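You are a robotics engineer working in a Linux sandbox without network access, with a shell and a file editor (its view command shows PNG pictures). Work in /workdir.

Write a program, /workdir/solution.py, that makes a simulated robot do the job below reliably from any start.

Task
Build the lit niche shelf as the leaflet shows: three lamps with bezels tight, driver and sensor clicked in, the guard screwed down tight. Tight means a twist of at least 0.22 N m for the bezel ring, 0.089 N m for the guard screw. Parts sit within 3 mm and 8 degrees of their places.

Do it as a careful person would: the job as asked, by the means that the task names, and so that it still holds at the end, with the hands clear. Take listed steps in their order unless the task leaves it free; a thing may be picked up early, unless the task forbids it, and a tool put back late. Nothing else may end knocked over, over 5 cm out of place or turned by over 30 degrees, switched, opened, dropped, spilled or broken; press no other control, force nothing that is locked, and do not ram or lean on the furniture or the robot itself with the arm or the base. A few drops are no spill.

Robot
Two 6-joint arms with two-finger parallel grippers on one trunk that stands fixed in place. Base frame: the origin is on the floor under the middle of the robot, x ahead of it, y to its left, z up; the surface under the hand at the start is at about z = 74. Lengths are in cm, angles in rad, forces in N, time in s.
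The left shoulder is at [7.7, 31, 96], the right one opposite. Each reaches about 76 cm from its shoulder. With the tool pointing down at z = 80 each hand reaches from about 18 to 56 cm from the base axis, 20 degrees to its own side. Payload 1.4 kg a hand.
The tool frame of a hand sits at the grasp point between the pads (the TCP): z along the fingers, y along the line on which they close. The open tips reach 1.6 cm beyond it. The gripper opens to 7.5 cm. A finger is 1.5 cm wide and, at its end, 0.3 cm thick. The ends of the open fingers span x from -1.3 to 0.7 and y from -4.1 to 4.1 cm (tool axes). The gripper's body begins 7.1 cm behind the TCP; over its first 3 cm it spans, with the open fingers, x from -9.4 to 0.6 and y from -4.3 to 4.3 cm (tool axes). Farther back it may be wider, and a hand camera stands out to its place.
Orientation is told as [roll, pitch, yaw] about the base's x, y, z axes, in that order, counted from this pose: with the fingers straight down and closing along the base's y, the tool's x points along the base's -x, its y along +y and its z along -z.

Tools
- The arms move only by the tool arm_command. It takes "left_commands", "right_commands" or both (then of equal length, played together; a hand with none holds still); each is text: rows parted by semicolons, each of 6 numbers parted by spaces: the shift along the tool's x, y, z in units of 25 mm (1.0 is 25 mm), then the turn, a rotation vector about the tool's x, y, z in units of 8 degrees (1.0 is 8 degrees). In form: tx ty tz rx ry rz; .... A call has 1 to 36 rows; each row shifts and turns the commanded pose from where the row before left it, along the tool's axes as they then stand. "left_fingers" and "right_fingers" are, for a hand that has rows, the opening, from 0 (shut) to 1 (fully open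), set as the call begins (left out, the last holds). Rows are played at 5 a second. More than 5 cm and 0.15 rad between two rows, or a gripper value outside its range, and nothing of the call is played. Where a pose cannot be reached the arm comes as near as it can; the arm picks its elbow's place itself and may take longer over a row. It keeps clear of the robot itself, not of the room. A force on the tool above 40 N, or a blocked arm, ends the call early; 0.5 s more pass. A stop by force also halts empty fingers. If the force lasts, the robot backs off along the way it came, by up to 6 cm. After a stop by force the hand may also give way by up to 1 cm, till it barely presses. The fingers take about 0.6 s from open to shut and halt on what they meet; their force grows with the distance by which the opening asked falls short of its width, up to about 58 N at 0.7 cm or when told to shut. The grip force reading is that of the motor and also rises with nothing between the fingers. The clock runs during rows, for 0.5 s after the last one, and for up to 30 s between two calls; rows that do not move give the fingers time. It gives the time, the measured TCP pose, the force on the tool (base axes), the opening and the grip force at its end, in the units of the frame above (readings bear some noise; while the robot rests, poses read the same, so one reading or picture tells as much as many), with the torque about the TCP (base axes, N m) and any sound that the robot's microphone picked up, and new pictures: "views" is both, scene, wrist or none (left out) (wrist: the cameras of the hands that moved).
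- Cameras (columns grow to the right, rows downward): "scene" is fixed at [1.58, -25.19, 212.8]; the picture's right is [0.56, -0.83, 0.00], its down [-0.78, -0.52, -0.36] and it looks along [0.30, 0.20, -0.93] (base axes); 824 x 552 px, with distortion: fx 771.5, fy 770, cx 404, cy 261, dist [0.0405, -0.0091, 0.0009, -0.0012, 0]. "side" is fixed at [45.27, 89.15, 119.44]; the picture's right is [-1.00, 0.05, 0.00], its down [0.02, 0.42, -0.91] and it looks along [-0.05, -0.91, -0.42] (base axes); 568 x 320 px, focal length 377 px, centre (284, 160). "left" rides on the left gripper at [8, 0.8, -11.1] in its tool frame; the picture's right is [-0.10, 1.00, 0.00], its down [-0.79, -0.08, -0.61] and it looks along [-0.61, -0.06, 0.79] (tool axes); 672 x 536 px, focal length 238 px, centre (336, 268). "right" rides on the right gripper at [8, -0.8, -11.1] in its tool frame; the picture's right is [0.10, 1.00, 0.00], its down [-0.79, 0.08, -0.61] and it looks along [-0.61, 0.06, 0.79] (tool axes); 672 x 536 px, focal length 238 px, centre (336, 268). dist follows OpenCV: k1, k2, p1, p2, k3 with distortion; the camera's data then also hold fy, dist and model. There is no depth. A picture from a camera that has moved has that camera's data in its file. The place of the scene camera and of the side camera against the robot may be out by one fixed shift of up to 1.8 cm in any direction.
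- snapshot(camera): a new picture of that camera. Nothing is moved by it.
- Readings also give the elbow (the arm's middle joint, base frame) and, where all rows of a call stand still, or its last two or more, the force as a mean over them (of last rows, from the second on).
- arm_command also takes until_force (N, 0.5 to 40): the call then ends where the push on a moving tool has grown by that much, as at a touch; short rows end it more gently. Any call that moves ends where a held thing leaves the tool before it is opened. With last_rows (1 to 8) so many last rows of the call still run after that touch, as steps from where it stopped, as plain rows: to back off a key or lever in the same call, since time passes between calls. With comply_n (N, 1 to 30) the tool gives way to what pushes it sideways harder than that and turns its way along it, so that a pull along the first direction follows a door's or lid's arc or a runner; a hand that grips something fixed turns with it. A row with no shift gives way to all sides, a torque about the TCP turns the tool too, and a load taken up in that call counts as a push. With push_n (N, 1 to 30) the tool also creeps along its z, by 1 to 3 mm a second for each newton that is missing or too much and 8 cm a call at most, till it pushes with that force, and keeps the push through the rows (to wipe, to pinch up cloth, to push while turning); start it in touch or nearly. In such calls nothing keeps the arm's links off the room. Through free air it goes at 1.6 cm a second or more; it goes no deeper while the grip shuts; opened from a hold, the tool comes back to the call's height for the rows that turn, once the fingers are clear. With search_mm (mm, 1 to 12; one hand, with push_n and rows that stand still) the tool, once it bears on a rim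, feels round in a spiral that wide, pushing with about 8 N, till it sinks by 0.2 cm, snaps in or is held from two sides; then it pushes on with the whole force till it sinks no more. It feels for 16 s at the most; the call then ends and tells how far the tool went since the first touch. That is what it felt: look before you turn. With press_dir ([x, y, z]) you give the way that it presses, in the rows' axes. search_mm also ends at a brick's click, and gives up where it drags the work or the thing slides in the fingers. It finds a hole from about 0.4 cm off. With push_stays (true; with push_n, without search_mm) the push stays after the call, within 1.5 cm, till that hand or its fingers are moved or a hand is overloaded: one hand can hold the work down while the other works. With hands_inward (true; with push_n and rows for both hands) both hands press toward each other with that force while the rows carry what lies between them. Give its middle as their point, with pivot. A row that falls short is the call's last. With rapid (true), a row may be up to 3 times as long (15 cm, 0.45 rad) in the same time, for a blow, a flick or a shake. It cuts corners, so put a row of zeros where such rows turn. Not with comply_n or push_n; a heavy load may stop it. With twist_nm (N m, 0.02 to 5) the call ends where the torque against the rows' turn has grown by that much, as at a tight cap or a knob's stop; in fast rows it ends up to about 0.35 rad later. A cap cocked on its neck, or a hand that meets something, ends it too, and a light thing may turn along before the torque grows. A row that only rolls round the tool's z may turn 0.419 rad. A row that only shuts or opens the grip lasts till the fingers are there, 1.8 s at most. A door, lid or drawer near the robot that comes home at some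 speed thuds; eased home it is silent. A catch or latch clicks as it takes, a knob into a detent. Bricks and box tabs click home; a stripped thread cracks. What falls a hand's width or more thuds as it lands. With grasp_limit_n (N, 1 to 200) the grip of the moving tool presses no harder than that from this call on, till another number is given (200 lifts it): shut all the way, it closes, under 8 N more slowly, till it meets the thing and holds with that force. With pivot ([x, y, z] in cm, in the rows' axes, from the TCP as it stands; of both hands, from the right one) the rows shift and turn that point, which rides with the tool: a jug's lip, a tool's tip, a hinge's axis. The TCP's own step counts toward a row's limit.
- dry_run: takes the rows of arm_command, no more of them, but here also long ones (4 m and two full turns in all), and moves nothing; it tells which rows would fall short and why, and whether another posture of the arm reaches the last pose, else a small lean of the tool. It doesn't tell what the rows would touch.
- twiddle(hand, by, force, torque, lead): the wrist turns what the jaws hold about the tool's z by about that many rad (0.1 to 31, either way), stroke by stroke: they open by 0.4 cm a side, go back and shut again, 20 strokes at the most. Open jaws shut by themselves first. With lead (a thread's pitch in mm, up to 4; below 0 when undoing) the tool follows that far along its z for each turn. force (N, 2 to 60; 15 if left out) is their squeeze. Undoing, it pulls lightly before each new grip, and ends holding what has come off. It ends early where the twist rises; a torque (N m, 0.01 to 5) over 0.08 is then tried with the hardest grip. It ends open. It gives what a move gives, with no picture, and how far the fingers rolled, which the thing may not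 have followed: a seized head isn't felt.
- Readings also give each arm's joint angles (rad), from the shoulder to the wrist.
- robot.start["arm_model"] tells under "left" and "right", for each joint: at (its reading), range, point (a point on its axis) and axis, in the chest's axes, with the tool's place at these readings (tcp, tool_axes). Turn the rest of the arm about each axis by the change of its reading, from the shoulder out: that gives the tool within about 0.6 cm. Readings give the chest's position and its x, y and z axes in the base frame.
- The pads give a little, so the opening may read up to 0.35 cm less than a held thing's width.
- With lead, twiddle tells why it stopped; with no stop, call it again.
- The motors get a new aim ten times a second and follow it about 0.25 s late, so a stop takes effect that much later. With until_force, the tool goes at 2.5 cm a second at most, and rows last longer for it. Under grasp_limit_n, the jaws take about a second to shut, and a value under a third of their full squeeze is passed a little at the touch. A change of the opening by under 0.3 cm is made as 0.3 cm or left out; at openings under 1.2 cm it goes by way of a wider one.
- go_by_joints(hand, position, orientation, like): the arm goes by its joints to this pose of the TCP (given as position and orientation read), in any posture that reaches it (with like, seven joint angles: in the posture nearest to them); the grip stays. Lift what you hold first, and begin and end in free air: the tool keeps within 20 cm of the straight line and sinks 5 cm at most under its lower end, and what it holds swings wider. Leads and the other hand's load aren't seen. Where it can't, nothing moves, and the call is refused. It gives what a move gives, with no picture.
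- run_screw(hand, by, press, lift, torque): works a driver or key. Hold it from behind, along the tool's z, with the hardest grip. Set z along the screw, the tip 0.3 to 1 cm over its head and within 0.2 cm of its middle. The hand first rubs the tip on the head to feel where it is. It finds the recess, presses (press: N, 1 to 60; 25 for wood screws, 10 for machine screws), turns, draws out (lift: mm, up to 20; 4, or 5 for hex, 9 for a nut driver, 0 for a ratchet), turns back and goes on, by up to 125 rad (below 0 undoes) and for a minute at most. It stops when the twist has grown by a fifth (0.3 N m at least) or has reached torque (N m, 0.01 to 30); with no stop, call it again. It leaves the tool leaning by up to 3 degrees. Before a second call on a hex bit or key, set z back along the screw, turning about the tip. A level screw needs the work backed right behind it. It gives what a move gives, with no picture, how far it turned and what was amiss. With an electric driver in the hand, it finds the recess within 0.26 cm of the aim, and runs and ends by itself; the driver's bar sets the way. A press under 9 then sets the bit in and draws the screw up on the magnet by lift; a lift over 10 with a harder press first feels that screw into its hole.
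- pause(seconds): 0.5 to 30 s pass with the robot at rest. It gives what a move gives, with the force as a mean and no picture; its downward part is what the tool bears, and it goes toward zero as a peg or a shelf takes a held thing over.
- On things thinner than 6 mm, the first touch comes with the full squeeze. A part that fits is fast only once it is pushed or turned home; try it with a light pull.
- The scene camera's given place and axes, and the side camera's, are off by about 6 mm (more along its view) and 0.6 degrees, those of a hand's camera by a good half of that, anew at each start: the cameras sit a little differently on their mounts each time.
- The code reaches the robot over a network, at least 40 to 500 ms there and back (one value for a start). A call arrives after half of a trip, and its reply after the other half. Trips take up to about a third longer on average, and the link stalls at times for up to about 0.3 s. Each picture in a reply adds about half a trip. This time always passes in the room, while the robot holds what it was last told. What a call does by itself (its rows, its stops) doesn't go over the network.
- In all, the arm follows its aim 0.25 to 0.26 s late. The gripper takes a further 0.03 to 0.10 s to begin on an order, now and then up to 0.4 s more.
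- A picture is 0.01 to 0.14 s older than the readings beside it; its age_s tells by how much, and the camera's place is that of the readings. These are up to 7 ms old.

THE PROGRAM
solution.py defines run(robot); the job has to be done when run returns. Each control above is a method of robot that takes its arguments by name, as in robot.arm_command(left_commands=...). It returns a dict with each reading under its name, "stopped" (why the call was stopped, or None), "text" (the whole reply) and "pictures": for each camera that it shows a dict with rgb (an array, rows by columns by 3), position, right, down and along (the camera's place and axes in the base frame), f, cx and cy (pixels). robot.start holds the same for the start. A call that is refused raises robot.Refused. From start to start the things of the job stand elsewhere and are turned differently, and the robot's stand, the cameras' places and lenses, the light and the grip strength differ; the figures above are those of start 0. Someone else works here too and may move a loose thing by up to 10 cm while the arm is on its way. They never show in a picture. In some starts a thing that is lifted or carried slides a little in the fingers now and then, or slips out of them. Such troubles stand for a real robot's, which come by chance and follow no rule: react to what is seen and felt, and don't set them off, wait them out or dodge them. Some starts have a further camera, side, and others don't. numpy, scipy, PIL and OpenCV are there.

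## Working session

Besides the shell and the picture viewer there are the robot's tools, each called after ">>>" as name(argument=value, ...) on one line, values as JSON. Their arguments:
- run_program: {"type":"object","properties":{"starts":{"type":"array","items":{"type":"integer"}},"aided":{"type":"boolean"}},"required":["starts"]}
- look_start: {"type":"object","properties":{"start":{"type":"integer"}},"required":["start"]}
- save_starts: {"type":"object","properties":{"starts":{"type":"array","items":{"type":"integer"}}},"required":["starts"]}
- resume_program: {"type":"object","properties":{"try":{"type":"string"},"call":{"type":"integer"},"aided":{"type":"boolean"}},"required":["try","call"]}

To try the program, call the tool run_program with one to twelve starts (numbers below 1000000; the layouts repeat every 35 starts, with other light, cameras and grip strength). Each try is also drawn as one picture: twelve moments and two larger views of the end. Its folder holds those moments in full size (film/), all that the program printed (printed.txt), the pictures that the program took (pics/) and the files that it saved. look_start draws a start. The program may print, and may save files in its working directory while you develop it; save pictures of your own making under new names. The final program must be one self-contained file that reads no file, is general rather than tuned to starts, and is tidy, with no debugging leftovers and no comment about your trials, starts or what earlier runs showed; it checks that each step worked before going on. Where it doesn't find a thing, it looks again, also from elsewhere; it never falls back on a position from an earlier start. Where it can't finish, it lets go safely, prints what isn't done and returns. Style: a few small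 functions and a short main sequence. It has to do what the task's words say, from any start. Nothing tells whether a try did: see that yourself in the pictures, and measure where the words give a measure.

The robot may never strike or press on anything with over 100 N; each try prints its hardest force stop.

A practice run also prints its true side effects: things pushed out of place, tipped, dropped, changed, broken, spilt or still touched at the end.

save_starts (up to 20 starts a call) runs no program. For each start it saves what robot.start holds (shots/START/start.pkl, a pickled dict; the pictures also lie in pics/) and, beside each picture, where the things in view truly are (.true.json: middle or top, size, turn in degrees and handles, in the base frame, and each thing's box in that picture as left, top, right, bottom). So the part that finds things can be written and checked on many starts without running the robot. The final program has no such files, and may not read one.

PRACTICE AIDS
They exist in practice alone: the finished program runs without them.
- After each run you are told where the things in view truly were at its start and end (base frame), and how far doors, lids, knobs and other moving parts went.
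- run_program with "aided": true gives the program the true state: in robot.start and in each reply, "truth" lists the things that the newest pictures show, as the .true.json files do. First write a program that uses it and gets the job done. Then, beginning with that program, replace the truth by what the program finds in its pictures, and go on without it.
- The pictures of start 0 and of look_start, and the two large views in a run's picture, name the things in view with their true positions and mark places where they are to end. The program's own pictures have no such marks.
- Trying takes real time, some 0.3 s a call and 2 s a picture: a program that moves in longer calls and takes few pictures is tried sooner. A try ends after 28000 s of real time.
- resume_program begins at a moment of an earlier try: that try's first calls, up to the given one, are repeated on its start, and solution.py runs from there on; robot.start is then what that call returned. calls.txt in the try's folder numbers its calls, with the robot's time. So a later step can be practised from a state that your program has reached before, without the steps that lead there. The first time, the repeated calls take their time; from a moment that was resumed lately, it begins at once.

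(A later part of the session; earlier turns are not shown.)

```bash
cd /workdir && cat src/i_skills.py | sed -n 330,600p
```

```text
NUDGES = 0.13 * np.array([[0, 0], [0, 0], [1, 0], [-1, 0], [0, 1], [0, -1]])
# Heights over a seat: where a part is brought to, where it counts as held up, and below which it is in.
HEIGHTS = {MODULE: (0.35, 0.5, 0.6), BEZEL: (-0.25, 0.08, 0.11)}


def insert(rig, arm, seat):
    """Bring the load down into its seat. A module falls the last bit, as it may jam under a push."""
    kind, goal = arm.load.kind, sight(rig, arm, seat)
    rim, planned, drift = kind.entry - kind.short, arm.pose, 0 * Z
    down_to, held_up, snug = HEIGHTS.get(kind, (-0.25, 0.2, 0.3))
    for k, nudge in enumerate(NUDGES @ goal[:3, :2].T):
        if norm(step_of(inv(planned) @ goal)[3:5]) > 0.33:
            raise Trouble(f"the {kind.name} has tipped in the fingers")
        arm.rehearse(raised(goal, rim + 0.5))
        goal, held = sight(rig, arm, seat), arm.load.pose
        aim = move(*nudge - drift) @ raised(goal, down_to)
        arm.lower(aim, rim + 0.3 - down_to)
        if off_seat(arm, goal)[0] > held_up:
            wiggle(arm, aim, 0.3, 0.03 * bool(kind.ways))
        goal = sight(rig, arm, seat)
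        height, aside, lean = off_seat(arm, goal)
        if kind is DIFFUSER and norm((arm.load.pose - held)[:3, 3]) > 0.45:
            raise Trouble("the diffuser has moved in the fingers")
        if (height < snug and lean < 0.07) or (k > 0 and height < min(rim - 0.5, 0.7) and norm(aside) < 0.7 * snug):
            return
        if height > rim + 0.6 and k > 0:
            rig.strays.insert(0, Part(kind, rig.shelf @ seat))
            raise Trouble(f"something lies in the seat of the {kind.name}")
        drift = np.clip(drift + 0.5 * (aside - nudge), -0.2, 0.2)
    raise Trouble(f"the {kind.name} does not go in")


def straighten_screw(rig, arm, seat, aim, aside):
    """Bring the head of a screw over its tip, which should be in the hole; gives whether it got there."""
    for _ in range(3):
        if norm(aside) > 0.11:
            aim = move(*-1.3 * aside) @ aim
            arm.send([arm.aim_at(aim, 1.5)], rest=2)
            aside = off_seat(arm, sight(rig, arm, seat))[1]
    return norm(aside) < 0.13


def insert_screw(rig, arm, seat):
    """Tap the screw on the guard's tab, then where the hole should be, till it sinks deeper than on the tab."""
    goal, on_tab, drift = sight(rig, arm, seat), [], 0 * Z
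    ways = np.array([np.cross(goal[:3, 1], Z), goal[:3, 1] * [1, 1, 0]])
    for nudge in np.array([[0, 0.45], *NUDGES, [0, -0.45], [0, 0], [0.26, 0], [-0.26, 0]]) @ ways:
        arm.rehearse(raised(move(*nudge - drift) @ goal, 0.9), tries=2)
        aim = raised(move(*nudge - drift) @ sight(rig, arm, seat), -0.5)
        arm.lower(aim, 1.4)
        goal = sight(rig, arm, seat)
        height, aside, _ = off_seat(arm, goal)
        sunk = height < min(np.median(on_tab) - 0.13, 0.5) if on_tab else norm(aside) < 0.1
        if sunk and norm(aside) < 0.3 and straighten_screw(rig, arm, seat, aim, aside):
            return
        if norm(aside) > 0.3 or (on_tab and not sunk):
            on_tab.append(height)
        if norm(nudge) < 0.4:
            drift = np.clip(drift + 0.6 * (aside - nudge), -0.3, 0.3)
    raise Trouble("the guard screw does not go in")


def check_seat(rig, arm, kind, seat, over=0.0):
    """See that a part sits in its seat, or this far over it."""
    view = arm.look()
    want = rig.sight_shelf(arm, view, Part(kind, rig.shelf @ raised(seat, over))) @ raised(seat, over)
    view.pose = arm.pose @ arm.mount
    trace("picture", "check", arm, view, Part(kind, want))
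    T = track(rig, view, Part(kind, want), 0.6)
    shift, turned = on_level(view, T[:3, 3], want[2, 3]) - want[:3, 3], step_of(inv(want) @ T)[3:]
    trace("check", kind.name, shift * 10, (T - want)[2, 3] * 10, turned * 57)
    most_turn = {SENSOR: 0.3, DRIVER: 0.06, GUARD: 0.06}.get(kind, 0.12)
    uncovered = kind is DIFFUSER and not plain_face(view, T)
    if norm(shift) > (0.2 if kind in (SCREW, MODULE) else 0.3) or norm(turned) > most_turn or uncovered:
        raise Trouble(f"the {kind.name} does not sit right")


def click_in(rig, part):
    """Press a part home with the shut fingers."""
    kind, seat, offset = part.kind, part.pose, 3.0 * X * (part.kind is DRIVER)
    point = carry(rig.shelf @ raised(seat, kind.short), offset)
    arm = rig.use(rig.nearest(point))
    way = point[:2] - arm.shoulder
    hand = hand_at(1.55 * Z, np.arctan2(way[1], way[0]))
    arm.travel(raised(move(*point) @ hand, 2.5), width=0, grasp_limit_n=12)
    goal = move(*carry(rig.sight_shelf(arm, arm.look()) @ raised(seat, kind.short), offset)) @ hand
    arm.rehearse(raised(goal, 0.6))
    arm.lower(raised(goal, -0.3), 0.4)
    arm.clicked = False
    for force in (8, 15, 21, 26, 30, 34, 38, 41, 44, 47, 50):
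        arm.press(force, goal)
        trace("press", force, (arm.pose - goal)[:3, 3] * 10, arm.reply[arm.side + "_contact_force"], arm.clicked)
        if arm.clicked:
            break
    arm.press(0, goal)
    arm.straight(raised(goal, 3), width=OPEN)
    if not arm.clicked:
        raise Trouble(f"the {kind.name} does not click in")
    check_seat(rig, arm, kind, seat)


def longest_stroke(rig, point, yaws):
    """The arm that can turn the farthest over a point without a break, and the yaws of that turn."""
    poses = np.array([hand_at(point, yaw) for yaw in yaws])
    for spare in (0.11, 0.05):
        runs = []
        for arm in sorted(rig.arms, key=lambda arm: norm(point[:2] - arm.shoulder)):
            good = np.flatnonzero((arm.margins(poses) - [0, 0, spare, spare - 0.05, 0, 0.1, 0]).min(-1) > 0.04)
            runs += [(arm, yaws[run[:27]]) for run in np.split(good, np.flatnonzero(np.diff(good) > 1) + 1)]
        arm, run = max(runs, key=lambda run: len(run[1]))
        if len(run) > 8:
            return arm, run
    raise Trouble("no hand can turn there")


class Wrench:
    """A hand that turns a ring or a screw clockwise, stroke by stroke. Its fingertips go to `tips` in the shelf's frame."""

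    def __init__(self, rig, part, tips, yaws, width):
        self.rig, self.part, self.tool, self.width = rig, part, tips + 1.55 * Z, width
        self.arm, self.yaws = longest_stroke(rig, carry(rig.shelf, self.tool), yaws)
        self.strokes, self.twists, self.shelf = 0, [], rig.shelf
        self.slack = 0.3 if part.kind is SCREW else 0.55    # how high the fingers may stay and still be round it
        rig.use(self.arm).travel(hand_at(carry(rig.shelf, self.tool + 3 * Z), np.median(self.yaws)), width=width)
        self.centre()
        self.engage()

    def centre(self):
        """Look where the shelf is now, as it may slide."""
        covered = Part(self.part.kind, self.rig.shelf @ raised(self.part.pose, self.part.kind.short))
        view = self.arm.look()
        self.point = carry(self.rig.sight_shelf(self.arm, view, covered), self.tool)
        trace("picture", "centre", self.arm, view, covered)
        trace("centre", self.arm.side, len(self.yaws), self.point * 10, np.degrees(yaw_of(self.rig.shelf)).round(1))
        if self.part.kind is SCREW and abs(yaw_of(inv(self.shelf) @ self.rig.shelf)) > 0.15:
            raise Trouble("the shelf has turned")

    def engage(self):
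        """Come down round the part."""
        start = hand_at(self.point, self.yaws[0])
        self.arm.travel(self.arm.aloft(start), width=self.width)
        self.arm.jump(self.arm.aloft(start))
        for _ in range(3):
            self.arm.rehearse(raised(start, 2.1), within=0.1, tries=2)
            if self.arm.lower(start, 2.1)[2] < self.slack:
                return
        raise Trouble(f"the fingers do not come down round the {self.part.kind.name}")

    def aims(self, yaws, push=0.0):
        return np.array([self.arm.aim_at(hand_at(self.point, yaw), push) for yaw in yaws])

    def leave(self):
        self.arm.straight(raised(self.arm.pose, 4), step=1.0)

    def come_back(self, done):
        """Roll back with open fingers. The wrist's lean, which would stick where the grip left it, runs in from one side."""
        arm = self.arm
        for _ in range(3):
            aims = self.aims(np.r_[self.yaws[done:0:-1], self.yaws[0] - [0.06, 0.02, 0, 0]])
            aims[:, 4] -= np.linspace(0.035, 0, len(aims))
            arm.send(aims)
            miss, done = arm.pose[:2, 3] - self.point[:2], 3
            arm.bias[:2] = np.clip(arm.bias[:2] - 0.5 * miss, -0.4, 0.4)
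            trace("    back", miss * 10)
            if norm(miss) < 0.25:
                return
        raise Stopped("the fingers do not come back round the part")

    def hop_back(self, done):
        """The same by way of the air, where there is no room to roll the open fingers."""
        arm, hands = self.arm, [hand_at(self.point, yaw) for yaw in self.yaws[done::-1]]
        arm.send([arm.aim_at(T) for T in [raised(hands[0], z) for z in (1, 2, 3)] + [arm.aloft(T) for T in hands]])
        arm.jump(arm.aloft(hands[-1]), arm.bias)
        miss = arm.lower(hands[-1], 2.1)
        trace("    hop", miss[:3] * 10)
        if miss[2] > self.slack or norm(miss[:2]) > 0.3:
            raise Stopped("the fingers do not come back round the part")
        arm.bias[:3] = np.clip(arm.bias[:3] - [0.5, 0.5, 0.3] * miss[:3], -0.4, 0.4)

    @property
    def tight(self):
        """Whether a ring's twist, which bends the wrist, has twice been well over that of the free thread."""
        return self.part.kind is BEZEL and len(self.twists) > 1 and min(self.twists[-2:]) > min(np.median(self.twists), 0.15) + 0.28

    def turn(self, push, freely):
        """Turn with shut fingers; after `freely` rad in small steps, till the part is tight."""
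        arm, fast = self.arm, self.yaws[self.yaws[0] - self.yaws <= max(freely, 0)]
        for yaws in [fast, *np.arange(fast[-1] - 0.065, self.yaws[-1] - 0.01, -0.065)[:, None]]:
            arm.send(self.aims(yaws, push))
            self.twists.append(STIFFNESS[5] * (arm.q - arm.aim)[5] * arm.sign)
            if self.tight:
                break
        trace("     end", round(self.yaws[0] - yaws[-1], 1), arm.width, arm.squeeze, (arm.pose[:3, 3] - self.point) * 10, "twists", np.round(100 * np.array(self.twists[-14 if len(fast) < len(self.yaws) else -1:])).astype(int))

    def stroke(self, grip, push, freely=np.inf):
        """Grip, turn, let go and come back."""
        arm, kind = self.arm, self.part.kind
        arm.shut(grip)
        trace("stroke", round(self.part.turned, 1), arm.width, arm.squeeze, (arm.pose[:3, 3] - self.point) * 10)
        if abs(arm.width - kind.width) > 0.25:
            raise Trouble(f"the fingers did not get the {kind.name}")
        with suppress(Stopped):
            self.turn(push, freely)
        yaw, smooth = yaw_of(arm.pose @ DOWN), not arm.reply["stopped"] and norm(arm.pose[:2, 3] - self.point[:2]) < 0.6
        done = int(np.argmin(abs(wrap(self.yaws - yaw))))
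        turned = (self.yaws[0] - self.yaws[done]) * (arm.width > kind.width - 0.25)
        self.part.turned, self.strokes = self.part.turned + turned, self.strokes + 1
        if self.strokes > 60:
            raise Trouble(f"the {kind.name} does not turn")
        self.start_again(yaw, done, smooth)

    def start_again(self, yaw, done, smooth):
        with suppress(Stopped):
            self.arm.send(self.aims([yaw, yaw]), width=self.width)
            if self.tight:
                return
            if smooth and self.strokes % 2 == 0:
                self.centre()
            if smooth:
                return self.hop_back(done) if self.part.kind is SCREW else self.come_back(done)
        self.leave()
        self.centre()
        self.engage()


def tighten_bezel(rig, part):
    """Turn the ring on till it is tight. Its thread has a little over two and a half turns at the least."""
    wrench = Wrench(rig, part, carry(part.pose, -1.2 * Z), np.arange(3.4, -3.4, -0.13), 7.4)
    while not wrench.tight:
        if part.turned > 27:
            raise Trouble("the bezel ring does not get tight")
        felt = wrench.twists and wrench.twists[-1] > 0.4
        wrench.stroke(26, 8, 0 if felt else 15.5 - part.turned)
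    wrench.leave()
    check_seat(rig, wrench.arm, BEZEL, part.pose)


def standing_out(wrench):
    """How far a screw's head stands over its seat, as the shut fingers feel it against the guard's top."""
    arm, rig, head = wrench.arm, wrench.rig, wrench.part.pose[:3, 3]
    top = np.r_[POCKET[:2] + 0.65 * (head - POCKET)[:2], GUARD.seats[0][2, 3]]
    yaw = np.median(wrench.yaws)
    wrench.leave()
    arm.travel(hand_at(carry(rig.shelf, head + 4 * Z), yaw), width=0, grasp_limit_n=12)
    shelf = rig.sight_shelf(arm, arm.look())
    high, level = (arm.feel(hand_at(carry(shelf, point + 1.55 * Z), yaw), over) for point, over in ((head, 1.0), (top, 0.3)))
    trace("standing", 10 * high, 10 * level)
    arm.straight(raised(arm.pose, 2))
    wrench.engage()
    return high - level


def tighten_screw(rig, part):
    """Turn the screw down with the fingertips, and on in the hardest grip till it is tight and they slip on its head."""
    out = np.sign(part.pose[0, 3] - POCKET[0])
    facing = wrap(yaw_of(rig.shelf) + PI * (out < 0))
    wrench = Wrench(rig, part, carry(part.pose, [0.1 * out, 0, -0.5]), facing - span(1.7, 0.13), 1.35)
    goal = 31
    for _ in range(4):
        while part.turned < goal:
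            wrench.stroke(45, 2)
        standing = standing_out(wrench)
        goal = part.turned + 36 * max(standing, 0)
        if abs(standing) < 0.17:
            while part.turned < goal + 7:
                wrench.stroke(HARDEST, 3)
            return wrench.leave()
    raise Trouble("the guard screw does not go down")
```

```bash
cd /workdir && cat src/e_scene.py src/h_plan.py
```

```text
# ---------------------------------------------------------------- the table as the scene camera shows it

CELL = 0.25
GRID = np.stack(np.meshgrid(np.arange(8, 86, CELL), np.arange(-68, 68, CELL), indexing="ij"), -1)
FROM_SHOULDER = norm(abs(GRID) - [6, 30])
TRAY, TRAY_TOP, TRAYS_APART = (14.65, 12.85), TABLE + 0.9, 63
# The wooden holders on the left and the right tray: middle of the top, half sides, radius.
SENSOR_CUP, SCREW_BLOCK = (-1.5, -8.1, 1.2), (11.4, -9.2, 0.5)
HOLDERS = ([((-9.2, y, 1.5), (0, 0), 3.1) for y in (-9, 0, 9)] + [((1.3, y, 0.9), (1.2, 1.7), 0) for y in (-9, 0, 9)],
           [((-1.8, y, 0.9), (2.2, 0.4), 0) for y in (3.3, 8.7)]
           + [(SENSOR_CUP, (0, 0), 1.3), (SCREW_BLOCK, (1.15, 2.9), 0)])


def level(z, points=GRID):
    return np.concatenate([points, np.full(points.shape[:-1] + (1,), z)], -1)


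def cells(points):
    """Column and row of the grid for these points."""
    return (points[..., 1::-1] - GRID[0, 0, ::-1]) / CELL


def disc(radius):
    return cv2.getStructuringElement(cv2.MORPH_ELLIPSE, (2 * round(radius / CELL) + 1,) * 2)


def tone(rgb, wood):
    """Lightness, blueness and greenness over those of the table's wood."""
    r, g, b = np.moveaxis(np.log((rgb + 8) / (wood + 8)), -1, 0)
    return np.stack([g, b - r, g - (r + b) / 2], -1).astype(np.float32)


def likeness(tones, colour):
    return np.exp(-(((tones[..., :2] - colour[:2]) / colour[2:]) ** 2).sum(-1)).astype(np.float32)


def peaks(scores, apart, least, most):
    """Row and column of the highest places that lie this many cells apart, best first."""
    scores, found = scores.copy(), []
    while len(found) < most and scores.max() > least:
        found.append(np.unravel_index(np.argmax(scores), scores.shape))
        cv2.circle(scores, (int(found[-1][1]), int(found[-1][0])), int(apart), 0, -1)
    return found


def on_level(view, point, z):
    """Where the line of sight through this point meets a height."""
    return view.eye + (point - view.eye) * (z - view.eye[2]) / (point[2] - view.eye[2])


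def tray_scores(lightness, shown, yaw):
    """How well a tray with this turn fits each cell, by the step or the thin shadow along its edges."""
    spin = cv2.getRotationMatrix2D(cells(np.array([45.0, 0])).tolist(), -np.degrees(yaw), 1)
    turned, shown = (cv2.warpAffine(image, spin, image.shape[::-1]) for image in (lightness, shown))
    n, m, score = round(TRAY[0] / CELL), round(TRAY[1] / CELL), 0
    for axis, along, off in ((0, (2 * m, 1), n), (1, (1, 2 * n), m)):
        for way in (-1, 1):
            inside, outside = np.roll(turned, 2 * way, axis), np.roll(turned, -2 * way, axis)
            line_like = np.clip(np.minimum(inside, outside) - turned, -0.02, 0.06)
            step_like = np.clip(outside - inside, -0.02, 0.1)
            score = score + np.roll(cv2.blur((line_like + 0.3 * step_like) * shown, along), -way * off, axis)
    return cv2.warpAffine(score, cv2.invertAffineTransform(spin), score.shape[::-1])


class Scene:
    """One picture, laid flat over the table."""
    LEVEL = 76.6

    def __init__(self, view):
        self.view = view
        pixels = view.project(level(self.LEVEL))
        rgb, self.free = sample(view.image, pixels), sample(view.free, pixels) > 0.9
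        warm = self.free & (gap(move(52), (17, 55), GRID) == 0) & (abs(rgb[..., 2] / (rgb[..., 0] + 1) - 0.68) < 0.14)
        self.wood = np.median(rgb[warm & (rgb[..., 1] > np.percentile(rgb[warm, 1], 25))], 0)
        self.tones = tone(rgb, self.wood)

    def clutter(self):
        """Where something other than wood stands."""
        odd = ((self.tones[..., 1] > 0.2) | (self.tones[..., 0] < -0.7)) & self.free
        return cv2.morphologyEx(odd.astype(np.uint8), cv2.MORPH_OPEN, disc(0.75))

    def specks(self):
        """How much each cell looks like a small bit of metal that lies alone on wood."""
        around = [(cv2.medianBlur(np.clip(100 * self.tones[..., k] + 128, 0, 255).astype(np.uint8), 13) - 128.0) / 100
                  for k in (0, 1)]
        lighter, bluer = self.tones[..., 0] - around[0], self.tones[..., 1] - np.maximum(around[1], -0.03)
        metal = cv2.GaussianBlur(np.maximum(bluer, 0) + 0.25 * abs(lighter) * (bluer > 0.02), (0, 0), 1.2)
        ring = cv2.circle(np.zeros((19, 19)), (9, 9), 6, 1, 2)
        bare = cv2.erode((self.free & (self.clutter() == 0) & (around[0] > -0.65)).astype(np.uint8), disc(1.0))
        return (metal - 3 * cv2.filter2D(metal, -1, ring / ring.sum())) * bare

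    def spots(self, kind, most, where=True, looks=None):
        """Poses where the colours are those of this kind of thing, with their scores, best first."""
        if kind is SCREW:
            scores = 6 * self.specks() * where
            return [(scores[at], move(*GRID[at], self.LEVEL)) for at in peaks(scores, 1.0 / CELL, 0.2, most)]
        size = max(kind.half) + kind.radius + 2
        local = np.stack(np.meshgrid(span(size, CELL), span(size, CELL), indexing="ij"), -1)
        yaws = np.arange(0, PI, 0.08) if any(kind.half) else [0.0]
        maps = [(likeness(self.tones, colour) * self.free, inner, outer) for colour, inner, outer in looks or kind.looks]
        scores = np.ones((len(yaws),) + self.free.shape, np.float32)
        for score, yaw in zip(scores, yaws):
            distance = gap(turn(yaw * Z), kind.half, local)
            for like, inner, outer in maps:
                zone = ((distance >= inner) & (distance <= outer)).astype(np.float32)
                seen = cv2.filter2D(self.free.astype(np.float32), -1, zone / zone.sum())
                score *= np.maximum(cv2.filter2D(like, -1, zone / zone.sum()), 0) / np.maximum(seen, 0.7)
        best = scores.max(0) ** (1 / len(maps)) * where
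        return [(best[at], move(*GRID[at], self.LEVEL) @ turn(yaws[np.argmax(scores[:, at[0], at[1]])] * Z))
                for at in peaks(best, (1.5 * kind.radius + 1.2 * max(kind.half)) / CELL, 0.15, most)]

    def search(self, edges, poses, blur, spread):
        """The best fit of a flat model near the best of these poses."""
        scores = np.concatenate([edge_scores(self.view, edges, some, blur) for some in np.array_split(poses, 20)])
        best = poses[np.argmax(scores)]
        return Fit(self.view, lambda eye: edges, best, [spread, spread, 0.01, 1e-4, 1e-4, 0.03], (3, 2, 2))

    def shelf(self, model, last=None):
        """The shelf's pose, for a model of its edges: where it was seen last, or wherever its colour shows."""
        spots = [T @ turn(a * Z) @ move(z=SHELF_TOP - self.LEVEL) for _, T in self.spots(SHELF, 1) for a in (0, PI)]
        for guesses in filter(len, ([last] * (last is not None), spots)):
            poses = [shifted(T @ turn(a * Z), span(2.4, 0.3), span(2.4, 0.3)) for T in guesses for a in span(0.16, 0.04)]
            fit = self.search(model(1000 * Z)[::2], np.concatenate(poses), 1.5, 1.0)
            trace("scene shelf", fit.share)
            if fit.share > (0.45 if guesses is spots else 0.55):
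                return fit.pose
        raise Trouble("the shelf is not in sight")

    def table_edge(self):
        """A pose on the table's near edge, with x pointing over the table."""
        poses = np.concatenate([shifted(move(25, 0, TABLE) @ turn(a * Z), span(14, 0.4), [0]) for a in span(0.075, 0.015)])
        strips = [np.c_[np.full(56, x), span(55, 2)[:56], np.zeros(56)] for x in (-2, -0.6, 0.6, 2)]
        pixels = self.view.project(np.array([carry_all(poses, strip) for strip in strips]))
        wooden = likeness(tone(sample(self.view.image, pixels), self.wood), TABLE_WOOD)
        rise = (wooden[2:].mean(0) - wooden[:2].mean(0)) * (sample(self.view.free, pixels).min(0) > 0.9)
        return poses[np.argmax(rise.sum(1))]

    def trays(self, edge, shelf):
        """The two trays, which stand left and right of the shelf behind the table's edge."""
        pixels, yaws = self.view.project(level(TRAY_TOP)), span(0.14, 0.0175)
        lightness = tone(sample(self.view.image, pixels), self.wood)[..., 0]
        shown = (sample(self.view.free, pixels) > 0.9) & (gap(shelf, SHELF.half, GRID) > 2.0)
        scores = np.array([tray_scores(lightness, cv2.erode(shown.astype(np.uint8), disc(0.5)), yaw) for yaw in yaws])
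        best = scores.max(0) + (gap(edge @ move(TRAY[0] + 7), (4, 50), GRID) == 0)
        with_partner = best + np.roll(cv2.dilate(best, np.ones((round(8 / CELL),) * 2)), round(TRAYS_APART / CELL), 1)
        left = peaks(with_partner * (GRID[..., 1] > 10), 1, 0, 1)[0]
        right = peaks(best * (gap(move(*GRID[left]) @ move(y=-TRAYS_APART), (4, 4), GRID) == 0), 1, 0, 1)[0]
        return [move(*GRID[at], TRAY_TOP) @ turn(yaws[np.argmax(scores[:, at[0], at[1]])] * Z) for at in (left, right)]


# ---------------------------------------------------------------- choosing grasps and places

def same(part, other, roughly):
    """Whether these two are one thing. What the scene camera shows is known only roughly."""
    if roughly and part.kind is other.kind and other.distance(part.middle) == 0:
        return True
    return norm(part.middle - other.middle) < 0.5 + 0.5 * other.kind.radius


class Ground:
    """How high things stand on the table, one part left out. Their sides slope, to keep the hand off them."""
    SLOPE = 1.6

    def __init__(self, rig, without=None):
        loose = [part for part in rig.likely() if rig.surface(part.middle) < SHELF_TOP]
        parts, clutter = loose + rig.on_shelf(), rig.clutter.copy()
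        for part in parts + [without] * bool(without):
            clutter[part.distance(GRID) < (0.5 if part.kind is SCREW else 2.2)] = 0
        clutter = cv2.morphologyEx(clutter, cv2.MORPH_OPEN, disc(0.5)) | (GRID[..., 0] < 12)
        things = [(TRAY_TOP + 3.5, cv2.distanceTransform(1 - clutter, cv2.DIST_L2, 3) * CELL)]
        for T, holders in zip(rig.trays, HOLDERS):
            things.append((TRAY_TOP, gap(T, TRAY, GRID)))
            things += [(TRAY_TOP + at[2], np.maximum(gap(T @ move(*at), half, GRID) - r, 0)) for at, half, r in holders]
        things += [(carry(part.pose, part.kind.outline())[:, 2].max(), part.distance(GRID)) for part in parts
                   if without is None or not same(part, without, part in loose)]
        self.height = np.max([np.maximum(top - self.SLOPE * away, TABLE) for top, away in things], 0).astype(np.float32)
        self.floor = np.where(np.minimum(*[gap(T, TRAY, GRID) for T in rig.trays]) == 0, TRAY_TOP, TABLE)
        flat = rig.bare | (without.distance(GRID) < 1.5 if without else False)
        self.room = sum(cv2.distanceTransform((flat & (self.floor == z) & (abs(self.height - z) < 0.01)).astype(np.uint8),
                                              cv2.DIST_L2, 3) for z in (TABLE, TRAY_TOP)) * CELL
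        self.near_trays = (GRID[..., 1] < rig.trays[0][1, 3] + 19) & (GRID[..., 1] > rig.trays[1][1, 3] - 19)

    def under(self, points):
        return np.maximum(sample(self.height, cells(points)), TABLE)

    def free_places(self, kind, near, most=16):
        """Bare points of the table and the trays with room for a part and the fingers, those next to `near` first."""
        good = (self.room > kind.radius + max(kind.half) + 1.5) & (abs(FROM_SHOULDER - 35) < 12) & (GRID[..., 0] > 20)
        scores = good * self.near_trays / (1 + norm(GRID - near[:2])) / (1 + pin_costs(kind, self.floor))
        return [np.r_[GRID[at], self.floor[at]] for at in peaks(scores, 5 / CELL, 0, most)]


def pin_costs(kind, heights):
    """A module's pins may stick in the table's top, so it is rather put down on a tray."""
    return 12 * (kind is MODULE) * (np.asarray(heights) < TRAY_TOP - 0.4)


def lowest(kind, poses):
    return carry_all(np.reshape(poses, (-1, 4, 4)), kind.outline())[..., 2].min(1)


def opening(kind):
    return min(kind.width + 1.7, OPEN)


def grasps(part):
    """Poses of the tool in the frame of a part."""
    kind = part.kind
    yaws = [0, PI] if any(kind.half) else np.arange(24) * PI / 12
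    pitches = np.radians(np.arange(-132, 228, 6) if kind.lying else np.arange(-36, 49, 6))
    holds = [hand_at([*handle, -kind.depth], yaw, pitch) @ inv(pad_point(kind, pitch))
             for handle in kind.handles for yaw in yaws for pitch in pitches]
    if part.upset:
        holds += [hand_at(-0.95 * Z, yaw, pitch) @ move(0.1, 0, -1.1) for yaw in yaws for pitch in np.radians(np.arange(54, 320, 6))]
    if kind is SCREW:  # taken askew, it turns between the fingers; that will do to bring it to a better place
        side = inv(kind.resting(turn(kind.lying * Y), 0 * Z))
        holds += [side @ hand_at([0.15, 0, 0.3], yaw, pitch) @ inv(pad_point(kind, pitch))
                  for yaw in yaws if abs(np.sin(yaw)) > 0.4 for pitch in np.radians([-15, 0, 15, 30, 42, 48])]
    return np.array(holds)


def pad_point(kind, pitch):
    """The place between the pads that goes to a part's grasping depth."""
    return move(0.12, 0, 1.3) if kind.lying else move(np.clip(1.5 * pitch, -0.5, 0.5), 0, 1.55)


def likes(kind, T):
    """All poses in which a part is the same as in this one."""
    n = kind.ways or 24
    return np.array([T @ turn(2 * PI * k / n * Z) for k in range(n)])


def costs(arm, ground, poses, width, steep=0.5):
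    """How bad these poses of the tool are: for their tilt, the joints' limits and what the hand would touch."""
    cost = np.full(poses.shape[:-2], np.inf)
    ok = PI - tilt_of(poses) < max(0.92, 2 * steep - 0.1)
    margins = arm.margins(raised(poses[ok], 1.5)) - [0, 0, 0.08, 0, 0, 0, 0]
    ok[ok] = margins.min(-1) > 0.03
    if ok.any():
        margins, poses = margins[margins.min(-1) > 0.03], poses[ok]
        hand = hand_points(width)
        points, spare = carry_all(poses, hand), np.minimum(0.05 * norm(hand[:, ::2] - [0, 1.55]), 0.5) - 0.13
        deep = np.maximum((ground.under(points) - points[..., 2] + spare).max(-1), 0)
        cost[ok] = (((PI - tilt_of(poses)) / steep) ** 2 + (poses[:, 2, 1] / 0.3) ** 2
                    + 3 * np.exp(-margins / 0.13).sum(-1) + np.where(deep < 1.2, (deep / 0.2) ** 2, np.inf))
    return cost


def fitting_costs(rig, arm, ground, poses, kind):
    """The same for poses at a seat, where the arm should be calm and the camera over the shelf, or straight over a screw."""
    sway = 3 * np.exp(-np.maximum(arm.margins(poses)[..., 2] - BENT / 2, 0) / 0.15)
    if kind is SCREW:
        aslant = np.arccos(poses[..., 2, :3] @ [0.54, 0, -0.84])
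        return sway + costs(arm, ground, raised(poses, -0.3), 1.5) + np.where(aslant < 0.17, (aslant / 0.15) ** 2, np.inf)
    blind = gap(rig.shelf, (11, 4.5), carry_all(poses, np.array([[6.0, 0, 0]]))[..., 0, :])
    return sway + costs(arm, ground, poses, opening(kind), 0.25) + (blind / 5) ** 2 * (kind is not SHELF)


def rests(kind, point, upset=False):
    """Poses in which a part may be put down at a point. From some of these tilts it falls on its side or its feet."""
    tilts = [0.7, 1.75] if upset else {SCREW: [kind.lying], SENSOR: [0, kind.lying, 1.85, PI]}.get(kind, [0])
    return [kind.resting(R, point) for tilt in tilts for R in kind.on_side(12, tilt)]


def plan(rig, part, seat):
    """The arm and the grasp for a part, where to put it down if it can't go straight to its seat, and the grasp's cost.

    `seat` is in the base frame; with None the part only goes out of the way.
    """
    kind, ground, width = part.kind, Ground(rig, part), opening(part.kind)
    if not kind.ways or part.upset:     # its x is taken to point downhill, or else away from the robot
        way = -Z if abs(part.pose[2, 2]) < 0.99 else np.r_[part.middle[:2] - rig.nearest(part.middle).shoulder, 0]
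        way = way @ part.pose[:3, :3]
        part.pose = part.pose @ turn(np.arctan2(way[1], way[0]) * Z)
    holds = grasps(part)
    hands = part.pose @ holds
    again = sum(6 * (norm((hands - T)[:, :3, :3].reshape(-1, 9)) < 0.6) * (norm((hands - T)[:, :3, 3]) < 1.5) for T in rig.misses)
    askew = 3 * (abs(holds[:, 2, 1]) > 0.1)
    aslant = np.where((kind is SCREW) & (abs(hands[:, 2, 1]) > 0.15), np.inf, 0)     # both fingers have to touch down
    take = np.array([costs(arm, ground, hands, width) + again + askew + aslant for arm in rig.arms])
    give = np.zeros_like(take)
    if seat is not None:
        ends = likes(kind, raised(seat, kind.short))[:, None] @ holds
        give = np.array([fitting_costs(rig, arm, ground, ends, kind).min(0) for arm in rig.arms])
    total, stages = (take + give + (np.inf if seat is None or part.upset else 0))[:, None], [None]
    if total.min() > 6 + 3 * (kind is SCREW) and kind is not SHELF:
        near = np.array([30, 50 * np.sign(part.pose[1, 3])]) if seat is None else rig.shelf[:2, 3]
        stages += [T for point in ground.free_places(kind, near) for T in rests(kind, point, part.upset)]
    if len(stages) > 1:
        put, ahead = np.array([costs(arm, ground, np.array(stages[1:])[:, None] @ holds, width) for arm in rig.arms]), give
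        put += pin_costs(kind, lowest(kind, stages[1:]))[:, None]
        for _ in range(3):
            later = (put + (ahead + askew)[:, None]).min((0, 2))[:, None] + 4
            ahead = np.minimum(give, (put + later).min(1))
        total = np.concatenate([total, take[:, None] + put + later], 1)
    a, s, g = np.unravel_index(np.argmin(total), total.shape)
    trace("plan", kind.name, part.pose[:3, 3], "tilt", np.degrees(tilt_of(part.pose)).round(), rig.arms[a].side, "direct",
          total[:, 0].min().round(1), "best", total.min().round(1), "take", take[a, g].round(1), "hand tilt",
          np.degrees(PI - tilt_of(part.pose @ holds[g])).round(), None if s == 0 else (stages[s][:3, 3], np.degrees(tilt_of(stages[s])).round()))
    if np.isinf(total.min()) or take[a, g] > 16:
        raise Unreachable(f"no hand can take the {kind.name} where it lies")
    return rig.arms[a], holds[g], stages[s], take[a, g]
```

```bash
cd /workdir && cat t130.py rp.py && cat debug.py | head -80 && ls runs | tail -40 | tr '\n' ' ' && grep -n "looks" src/c_models.py
```

```text
from rp import *
G,rig=replay('sol_050.py','050_start90',20)
for p in rig.loose:
    if p.kind.name!='guard screw': print(p.kind.name,p.middle.round(1))
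print(rig.scene_shift,[T[:3,3].round(1) for T in rig.trays],rig.edge[:3,3])
# offline replay of a taped run with the solution that ran; stops at a call and gives the live frames
import sys,os,pickle,glob,cv2,numpy as np
class Halt(BaseException): pass
def replay(sol,run,stop,hook=None):
    os.makedirs('/tmp/rp',exist_ok=True); os.chdir('/tmp/rp')
    G={'__name__':'sol'}; exec(compile(open('/workdir/runs/'+sol).read(),sol,'exec'),G)
    f=open(f'/workdir/runs/{run}/tape.pkl','rb')
    class P:
        Refused=KeyError; n=0
        def __init__(s): s.start=s.serve('start')
        def serve(s,name):
            if s.n>stop: raise Halt()
            was,a,r=pickle.load(f); assert was==name,(was,name,s.n); s.n+=1
            return dict(r,pictures={c:dict(p,rgb=cv2.imdecode(p['rgb'],1)) for c,p in r.get('pictures',{}).items()})
        def __getattr__(s,name): return lambda **a:s.serve(name)
    class T:
        def __init__(s,robot): s.robot=robot; s.start=robot.start; s.Refused=KeyError
        def __getattr__(s,name):
            def call(**a):
                r=getattr(s.robot,name)(**a); G['_calls'][0]+=1; return r
            return call
    G['Tape']=T; tr=G['trace']; G['trace']=lambda w,*a: None if w=='picture' else tr(w,*a)
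    if hook: hook(G)
    try: G['run'](P())
    except Halt: pass
    os.chdir('/workdir'); return G,G['RIG'][0]


# ---- development only
import os, pickle, time, traceback
np.set_printoptions(precision=1, suppress=True, linewidth=200)
_out = open('out.txt', 'w'); _n = [0]; _calls = [0]; QUIET = set(); REPLAY = None; RIG = []; LAST = [0]; LIMIT = [4600]; SIDE = [False]
def say(*a): print(f'{_calls[0]:4d}', *a, file=_out, flush=True)
class suppress(suppress):
    def __exit__(self, kind, error, tb):
        if kind: LAST[0] = error if isinstance(error, Trouble) else ''.join(traceback.format_exception(error))
        return super().__exit__(kind, error, tb)
def keep(name, obj):
    _n[0] += 1
    pickle.dump(obj, open(f'k{_n[0]:03d}_{name}.pkl', 'wb'))
def trace(what, *a):
    if what == 'send':
        r = a[0].reply
        extra = [l for l in r['text'].split('\n') if not l.startswith(('left_', 'right_', 'chest', 'time_s', 'stops so far')) and 'joints allow' not in l]
        if extra: say('   !', r['time_s'], a[0].side, extra)
    elif what == 'picture':
        name, arm, view, part = a
        d = dict(view.__dict__, image=None, rgb=cv2.imencode('.png', view.rgb, [cv2.IMWRITE_PNG_COMPRESSION, 1])[1], free=cv2.imencode('.png', view.free.astype(np.uint8))[1])
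        pickle.dump(dict(view=d, hand=arm.pose, width=arm.width, side=arm.side, kind=part.kind.name, pose=part.pose, truth=arm.reply.get('truth'), shelf=RIG[0].shelf), open(f'p{_calls[0]:04d}_{name}_{part.kind.name.split()[-1]}.pkl', 'wb'))
    elif what in QUIET: pass
    elif what == 'rig': RIG.append(a[0])
    elif what == 'side':
        arm, T, way, go = a
        if go and SIDE[0]:
            p0 = arm.pose[:3, 3]
            arm.send([arm.aim_at(move(*way * s) @ T) for s in (.25, .5, .75, 1.0)], rest=1)
            say('   side', np.array([(arm.pose[:3, 3] - p0) @ way * 10, (arm.pose[2, 3] - p0[2]) * 10]))
            arm.send([arm.aim_at(move(*way * s) @ T) for s in (.5, 0)], rest=1)
    elif what.startswith('TROUBLE') and not isinstance(a[0], Trouble): say('   TROUBLE Error', traceback.format_exc())
    else: say('  ', what, *a)
class Tape:
    def __init__(self, robot):
        self.robot, self.file, self.old = robot, open('tape.pkl', 'wb'), []
        self.Refused = getattr(robot, 'Refused', Exception)
        if REPLAY:
            f = open(REPLAY[0] + '/tape.pkl', 'rb')
            try:
                while len(self.old) <= REPLAY[1]: self.old.append(pickle.load(f))
            except EOFError: pass
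        self.start = self.serve('start', {})
    def serve(self, name, args):
        if self.old:
            was, old_args, reply = self.old.pop(0)
            assert was == name, (was, name, _calls[0])
            pickle.dump((was, old_args, reply), self.file); self.file.flush()
            for cam, p in reply.get('pictures', {}).items():
                p['rgb'] = cv2.imdecode(p['rgb'], 1)
            return reply
        reply = self.robot.start if name == 'start' else getattr(self.robot, name)(**args)
        light = dict(reply, pictures={c: dict(p, rgb=cv2.imencode('.png', p['rgb'], [cv2.IMWRITE_PNG_COMPRESSION, 1])[1]) for c, p in reply.get('pictures', {}).items()})
        pickle.dump((name, args, light), self.file); self.file.flush()
        return reply
    def __getattr__(self, name):
        def call(**args):
            reply = self.serve(name, args); _calls[0] += 1
            if reply.get('time_s', 0) > LIMIT[0]: raise KeyError('time limit')
            return reply
        return call
048_start45 048_start46 048_start48 048_start50 048_start53 048_start54 048_start55 048_start57 048_start61 048_start69 049_start70 049_start71 049_start72 049_start73 049_start74 049_start75 049_start76 049_start77 049_start78 049_start79 049_start80 049_start81 050_start111 050_start82 050_start83 050_start84 050_start85 050_start87 050_start88 050_start89 050_start90 050_start91 050_start92 050_start93 sol_043.py sol_046.py sol_047.py sol_048.py sol_049.py sol_050.py 147:    looks: list             # colours, each with the distances from the rectangle between which it shows
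```

```bash
cd /workdir && sed -n 1,232p src/c_models.py
```

```text
# ---------------------------------------------------------------- shapes of the gripper and the shelf

CAMERA = {"left": pose_of([8.04, 0.785, -11.13, -0.496, -0.548, 1.601]),
          "right": pose_of([8.04, -0.785, -11.13, -0.533, -0.484, 1.415])}
FINGER_INSIDE = np.array([[0.45, 0.02, 1.55], [-0.55, 0.02, 1.51], [-0.87, 0.02, 1.27], [-1.11, 0.02, 0.92],
                          [-1.61, 0.03, 0.33], [-2.13, 0.04, -0.24], [-2.9, 0.09, -1.08], [-3.66, 0.15, -1.89],
                          [-4.43, 0.2, -2.74]])
FINGER_OUTSIDE = np.array([[0.52, 0.3, 1.34], [0.52, 0.43, 0.69], [0.53, 0.55, 0.0], [0.55, 0.69, -0.81],
                           [0.55, 0.83, -1.39], [0.58, 1.04, -1.93], [0.59, 1.43, -2.86], [0.58, 1.93, -4.04],
                           [0.55, 2.24, -4.71], [0.47, 2.5, -5.41]])
FINGER_ROOT = np.array([[0.5, 2.6, -7.0], [0.5, 0.3, -7.0], [-7.0, 0.3, -5.5]])


def on_finger(points, width, sign):
    return (np.asarray(points) + width / 2 * Y) * [1, sign, 1]


def hand_points(width):
    """Points on the fingers, the gripper's body and its camera."""
    sides = ((1.55, -0.55, 0.3), (1.0, -1.05, 0.4), (0.2, -1.7, 0.55), (-1.1, -2.9, 0.8), (-2.0, -3.7, 1.1),
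             (-2.8, -4.4, 1.4), (-4.1, -5.7, 2.0), (-5.5, -7, 2.5))
    finger = [p for z, x, y in sides for p in ([0.53, y, z], [x, 0.25, z], [0.53, 0, z])]
    finger += [[x, y, -5.3] for x in (-9.4, -8.2) for y in (0, 1.3, 2.6)]
    body = [[x, y, -7.1] for x in (-9.4, -4.4, 0.6) for y in (-4.3, 0, 4.3)]
    camera = [[x, y, z] for x, z in ((10.8, -12.1), (9.1, -10.2), (6.6, -10.2)) for y in (-2.2, 0, 2.2)]
    return np.vstack([on_finger(finger, width, 1), on_finger(finger, width, -1), body, camera])


def fingertips():
    """Points close together on the ends of the shut fingers."""
    outlines = [np.r_[on_finger(FINGER_INSIDE[:7] + 0.25 * Y, 0, sign)[::-1], on_finger(FINGER_OUTSIDE[:6], 0, sign)] for sign in (-1, 1)]
    return np.vstack([np.linspace(a, b, 5) for outline in outlines for a, b in zip(outline, outline[1:])])


def finger_edges(width):
    rows = []
    for sign in (-1, 1):
        for outline, across in ((FINGER_INSIDE, -Y), (FINGER_OUTSIDE, Y)):
            p = on_finger(outline, width, sign)
            rows += [line(a, b, sign * across, LIGHTER, 0.2) for a, b in zip(p, p[1:])]
        rows.append(line(*on_finger([[0.51, 0.05, 1.55], [0.51, 0.25, 1.55]], width, sign), X + Z, LIGHTER, 0.07))
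    return np.vstack(rows)


LAMPS = [np.array([x, -4.2, 0]) for x in (-9.6, 0, 9.6)]
KEY = np.array([0, 3.7, 0])
POCKET = np.array([-3.2, 4.8, 0])
SCREW_HOLES = [POCKET + 7.3 * s * X for s in (-1, 1)]
SENSOR_HOLE = np.array([10.8, 4.8, 0])
SHELF_TOP = TABLE + 2.8
# The white channels on the shelf, the housings' lugs and the holes in the guard's tabs: middle and half sides.
SHELF_MARKS = ([((0.6, 1.5, 0), 10.4, 0.2), ((0, 2.3, 0), 0.2, 0.8), ((10.8, 2.8, 0), 0.2, 1.3)]
               + [(c + 5 * Y, 0.2, 0.8) for c in LAMPS] + [(c + [0, 3.5, 0.2], 0.65, 0.75) for c in LAMPS]
               + [(c + 0.1 * Z, 0.27, 0.27) for c in SCREW_HOLES])


def shelf_edges():
    rows = [arc(c, 2.635, LIGHTER) for c in LAMPS] + [arc(c + KEY, 0.315, LIGHTER, 8) for c in LAMPS]
    rows += [arc(c, 0.21, LIGHTER, 8) for c in SCREW_HOLES] + [arc(SENSOR_HOLE, 0.81, LIGHTER, 16)]
    rows += [rectangle(POCKET, 5.535, 1.84, LIGHTER), rectangle([0, 0, 0], 15, 8.5, BLUER - 0.7 * X, 1.0, 0.5)]
    for s in (-1, 1):
        h = 0.155 * s
        rows += [line([a, 1.5 + h, 0], [b, 1.5 + h, 0], s * Y, -BLUER) for a, b in ((-9.2, -0.5), (0.5, 9.1))]
        rows += [line([x + h, a, 0], [x + h, b, 0], s * X, -BLUER, 0.3) for x, a, b in
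                 ((-9.6, 0.1, 1.2), (0, 0.1, 1.2), (0, 1.8, 2.8), (9.6, 0.1, 1.2), (10.8, 1.8, 3.7))]
    return np.vstack(rows)


SHELF_EDGES = shelf_edges()


# ---------------------------------------------------------------- shapes of the parts; each has its top at z = 0

def housing_edges(eye):
    tab = [line([0.6 * s, 3.0, -1], [0.6 * s, 4.1, -1], s * X, -PALER, 0.14) for s in (-1, 1)]
    tab.append(line([-0.45, 4.2, -1], [0.45, 4.2, -1], Y, -PALER, 0.14))
    flange = arc([0, 0, -1], 2.88, -PALER, 48, PI / 2 + 0.25, 2.5 * PI - 0.25)
    return np.vstack([arc([0, 0, 0], 2.115, LIGHTER, 44), unhidden(np.vstack([flange] + tab), eye, move(), 0, 2.6)])


def module_edges(eye):
    if eye[2] < 0.25 * norm(eye):
        return drum(eye, 2.09, 0, -1.7, -BLUER, 80)
    marks = [rectangle([1.412 * s, 0, 0.01], 0.3, 0.11, LIGHTER, 0.12, 0.05) for s in (-1, 1)]
    return np.vstack([arc([0, 0, 0], 2.092, -PALER, 44), arc([0, 0, 0.03], 0.875, BLUER, 24)] + marks)


def diffuser_edges(eye):
    return arc([0, 0, 0], 2.41, -PALER, 64)


def bezel_edges(eye):
    facing = np.arctan2(eye[1], eye[0])
    return np.vstack([drum(eye, 2.815, 0, -2.28, LIGHTER, 60), arc([0, 0, 0], 2.03, -LIGHTER, 16, facing - 1, facing + 1)])


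def sensor_edges(eye):
    if eye[2] > 0:
        return np.vstack([arc([0, 0, -0.06], 1.07, -PALER, 28), arc([0, 0, 0.02], 0.375, -BLUER + X, 20)])
    flange = unhidden(arc([0, 0, -1.0], 1.05, -PALER, 28), eye, move(z=-1.0), 0, 0.85, 1.2)
    return np.r_[flange, arc([0, 0, -2.2], 0.76, -LIGHTER, 24)]


def driver_edges(eye):
    outline = rectangle([0, 0, 0], 5.49, 1.81, -PALER)
    wall = ((eye - outline[:, :3]) * outline[:, 6:9]).sum(1)
    outline[wall > 1.8, 9:] -= LIGHTER
    outline[(wall > 0) & (wall <= 1.8), 2] = -3.2   # of a side that shows as a narrow strip, the lower edge stands out
    return np.vstack([outline, rectangle([3.785, 0, 0], 0.8, 0.4, BLUER, 0.15, 0.08)])


def guard_edges(eye):
    top = rectangle([0, 0, 0], 5.85, 2.12, -PALER)
    top = top[abs(top[:, 1]) > 1.1]
    wall = ((eye - top[:, :3]) * top[:, 6:9]).sum(1) > 2
    foot = placed(move(z=-1.3), top[wall])
    top[wall, 9:], foot[:, 9:] = -LIGHTER, LIGHTER
    rows = [top, foot]
    for s in (-1, 1):
        rows += [line([x + 0.12 * s, -1.1, 0], [x + 0.12 * s, 1.1, 0], s * X, LIGHTER, 0.7) for x in span(4, 0.8)]
        rows += [line([x - 0.05, 1.3 * s, 0], [x + 0.05, 1.3 * s, 0], s * Y, LIGHTER) for x in span(4, 0.8)]
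        tab = [line([6.1 * s, y, -1.15], [8.1 * s, y, -1.15], y / 0.95 * Y, -PALER, 0.3) for y in (-0.95, 0.95)]
        tab.append(line([8.2 * s, -0.8, -1.15], [8.2 * s, 0.8, -1.15], s * X, -PALER, 0.25))
        rows.append(unhidden(np.vstack(tab), eye, move(), (5.85, 2.15), 0.1))
    return np.vstack(rows)


def head_edges(eye):
    return arc([0, 0, -0.14], 0.39, -LIGHTER, 24)


# Colours as lightness and blueness over the table's wood, then how far each may be off.
BLACK, METAL, GREY = (-1.0, 0.33, 0.45, 0.17), (0.0, 0.31, 0.45, 0.12), (-0.25, 0.37, 0.25, 0.12)
WHITE, CREAM, YELLOW = (0.36, 0.3, 0.22, 0.12), (0.36, 0.15, 0.16, 0.07), (0.2, -0.85, 0.3, 0.6)
SENSOR_TOP, PALE = (0.3, 0.4, 0.35, 0.3), (0.15, 0.27, 0.45, 0.13)
TABLE_WOOD, SHADED, ORANGE = (-0.05, 0.0, 0.22, 0.12), (-0.4, 0.02, 0.6, 0.17), (-0.15, -0.22, 0.4, 0.14)


@dataclass(eq=False)
class Kind:
    """A kind of part. Seen from above it is a rectangle of half sides `half`, grown by `radius`."""
    name: str
    radius: float
    height: float
    looks: list             # colours, each with the distances from the rectangle between which it shows
    edges: object
    width: float            # between the pads
    depth: float            # how far the fingers reach down its sides
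    seats: list = ()        # where its top belongs on the shelf
    entry: float = 0.0      # how far over its seat it meets the rim of its hole
    short: float = 0.0      # how far over its seat it stays till it is pressed or turned home
    ways: int = 0           # in how many turns it fits; 0 for all
    half: tuple = (0, 0)
    handles: tuple = ((0, 0),)
    weight: float = 0.0
    leans: float = 0.0      # how far it may lean where it lies
    lying: float = 0.0      # its tilt when it lies on its side, if it is apt to
    profile: tuple = ()     # radius and depth of rings round it, unless it is as wide all the way down

    def outline(self):
        a = np.arange(16) * PI / 8 + 0.01
        out = np.c_[np.cos(a), np.sin(a)]
        rings = self.profile or ((self.radius, 0), (self.radius, self.height))
        return np.vstack([np.c_[r * out + np.sign(out) * self.half, 0 * a - depth] for r, depth in rings])

    def resting(self, R, point):
        """The pose in which it rests on a point when it is turned like this."""
        middle = carry(R, -self.height / 2 * Z)
        return move(*point - np.r_[middle[:2], carry(R, self.outline())[:, 2].min()]) @ R

    def on_side(self, n, tilt=None):
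        return [turn(a * Z) @ turn((self.lying if tilt is None else tilt) * Y) for a in np.arange(n) * 2 * PI / n]


def over(points, height):
    return [move(*point + height * Z) for point in points]


SHELF = Kind("shelf", 0.5, 2.8, [(ORANGE, 0, 0.3)], lambda eye: SHELF_EDGES, 4.68, 1.0,
             ways=1, half=(14.5, 8), handles=((0.1, 0.7),), weight=8.0)
HOUSING = Kind("lamp housing", 2.9, 2.6, [(BLACK, 0, 1.4), (METAL, 2.2, 2.6)], housing_edges, 4.86, 0.5,
               over(LAMPS, 1.2), 1.4, ways=1, leans=0.35)
MODULE = Kind("light module", 2.1, 2.4, [(YELLOW, 0, 0.6), (WHITE, 1.2, 1.8)], module_edges, 4.1, 0.75,
              over(LAMPS, 2.1), 1.5, ways=2, leans=0.8)
DIFFUSER = Kind("diffuser", 2.45, 1.2, [(CREAM, 0, 2.2)], diffuser_edges, 4.76, 0.8, over(LAMPS, 2.4), 0.9,
                leans=0.3)
BEZEL = Kind("bezel ring", 2.85, 2.3, [(BLACK, 2.0, 2.7), (SHADED, 3.6, 4.2)], bezel_edges, 5.62, 1.2,
             over(LAMPS, 2.7), 2.0, 0.45, leans=0.3)
SENSOR = Kind("touch sensor", 1.1, 2.2, [(SENSOR_TOP, 0, 0.9), (SHADED, 1.6, 2.1), (SHADED, 1.6, 2.1)], sensor_edges,
              2.1, 0.55, over([SENSOR_HOLE], 1.0), 1.2, 0.25, leans=0.3, lying=1.45,
              profile=((1.1, 0), (1.1, 1.0), (0.76, 2.2)))
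DRIVER = Kind("plug-in driver", 0.3, 3.2, [(WHITE, 0, 0.2)], driver_edges, 3.55, 0.8, over([POCKET], 1.0), 2.2, 0.25,
              ways=1, half=(5.2, 1.5), handles=((2.0, 0), (0, 0)), leans=0.4)
GUARD = Kind("driver guard", 0.3, 1.3, [(GREY, 0, 0.2)], guard_edges, 4.25, 0.95, over([POCKET], 1.3), 1.0,
             ways=2, half=(5.55, 1.85), handles=((0, 0), (3, 0), (-3, 0)), leans=0.3)
SCREW = Kind("guard screw", 0.4, 1.75, [], head_edges, 0.8, 0.33, over(SCREW_HOLES, 0.67), 1.25, 1.0, lying=1.39,
             profile=((0.2, 0), (0.4, 0.14), (0.4, 0.52), (0.2, 0.52), (0.2, 1.6), (0.1, 1.75)))
PARTS = [HOUSING, MODULE, DIFFUSER, BEZEL, SENSOR, DRIVER, GUARD, SCREW]


@dataclass(eq=False)
class Part:
    kind: Kind
    pose: np.ndarray
    sightings: list = field(default_factory=list)   # lines of sight through its top, as pairs of points
    turned: float = 0.0                             # how far it has been screwed in
    fast: bool = False                              # whether it has clicked in or is tight

    @property
    def middle(self):
        return carry(self.pose, -self.kind.height / 2 * Z)

    @property
    def lies(self):
        return abs(self.pose[2, 2]) < 0.6

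    @property
    def upset(self):
        """Whether it is a module that has fallen on its rim or its face."""
        return self.kind is MODULE and self.pose[2, 2] < 0.4

    @property
    def depth(self):
        """How far the fingers reach down its sides."""
        return self.kind.depth + self.upset * (0.5 + 1.4 * self.lies)

    def distance(self, points):
        """How far these points lie outside it, seen from above."""
        centre = move(*self.middle) @ turn(yaw_of(self.pose) * Z)
        return np.maximum(gap(centre, self.kind.half, points) - self.kind.radius, 0)
```

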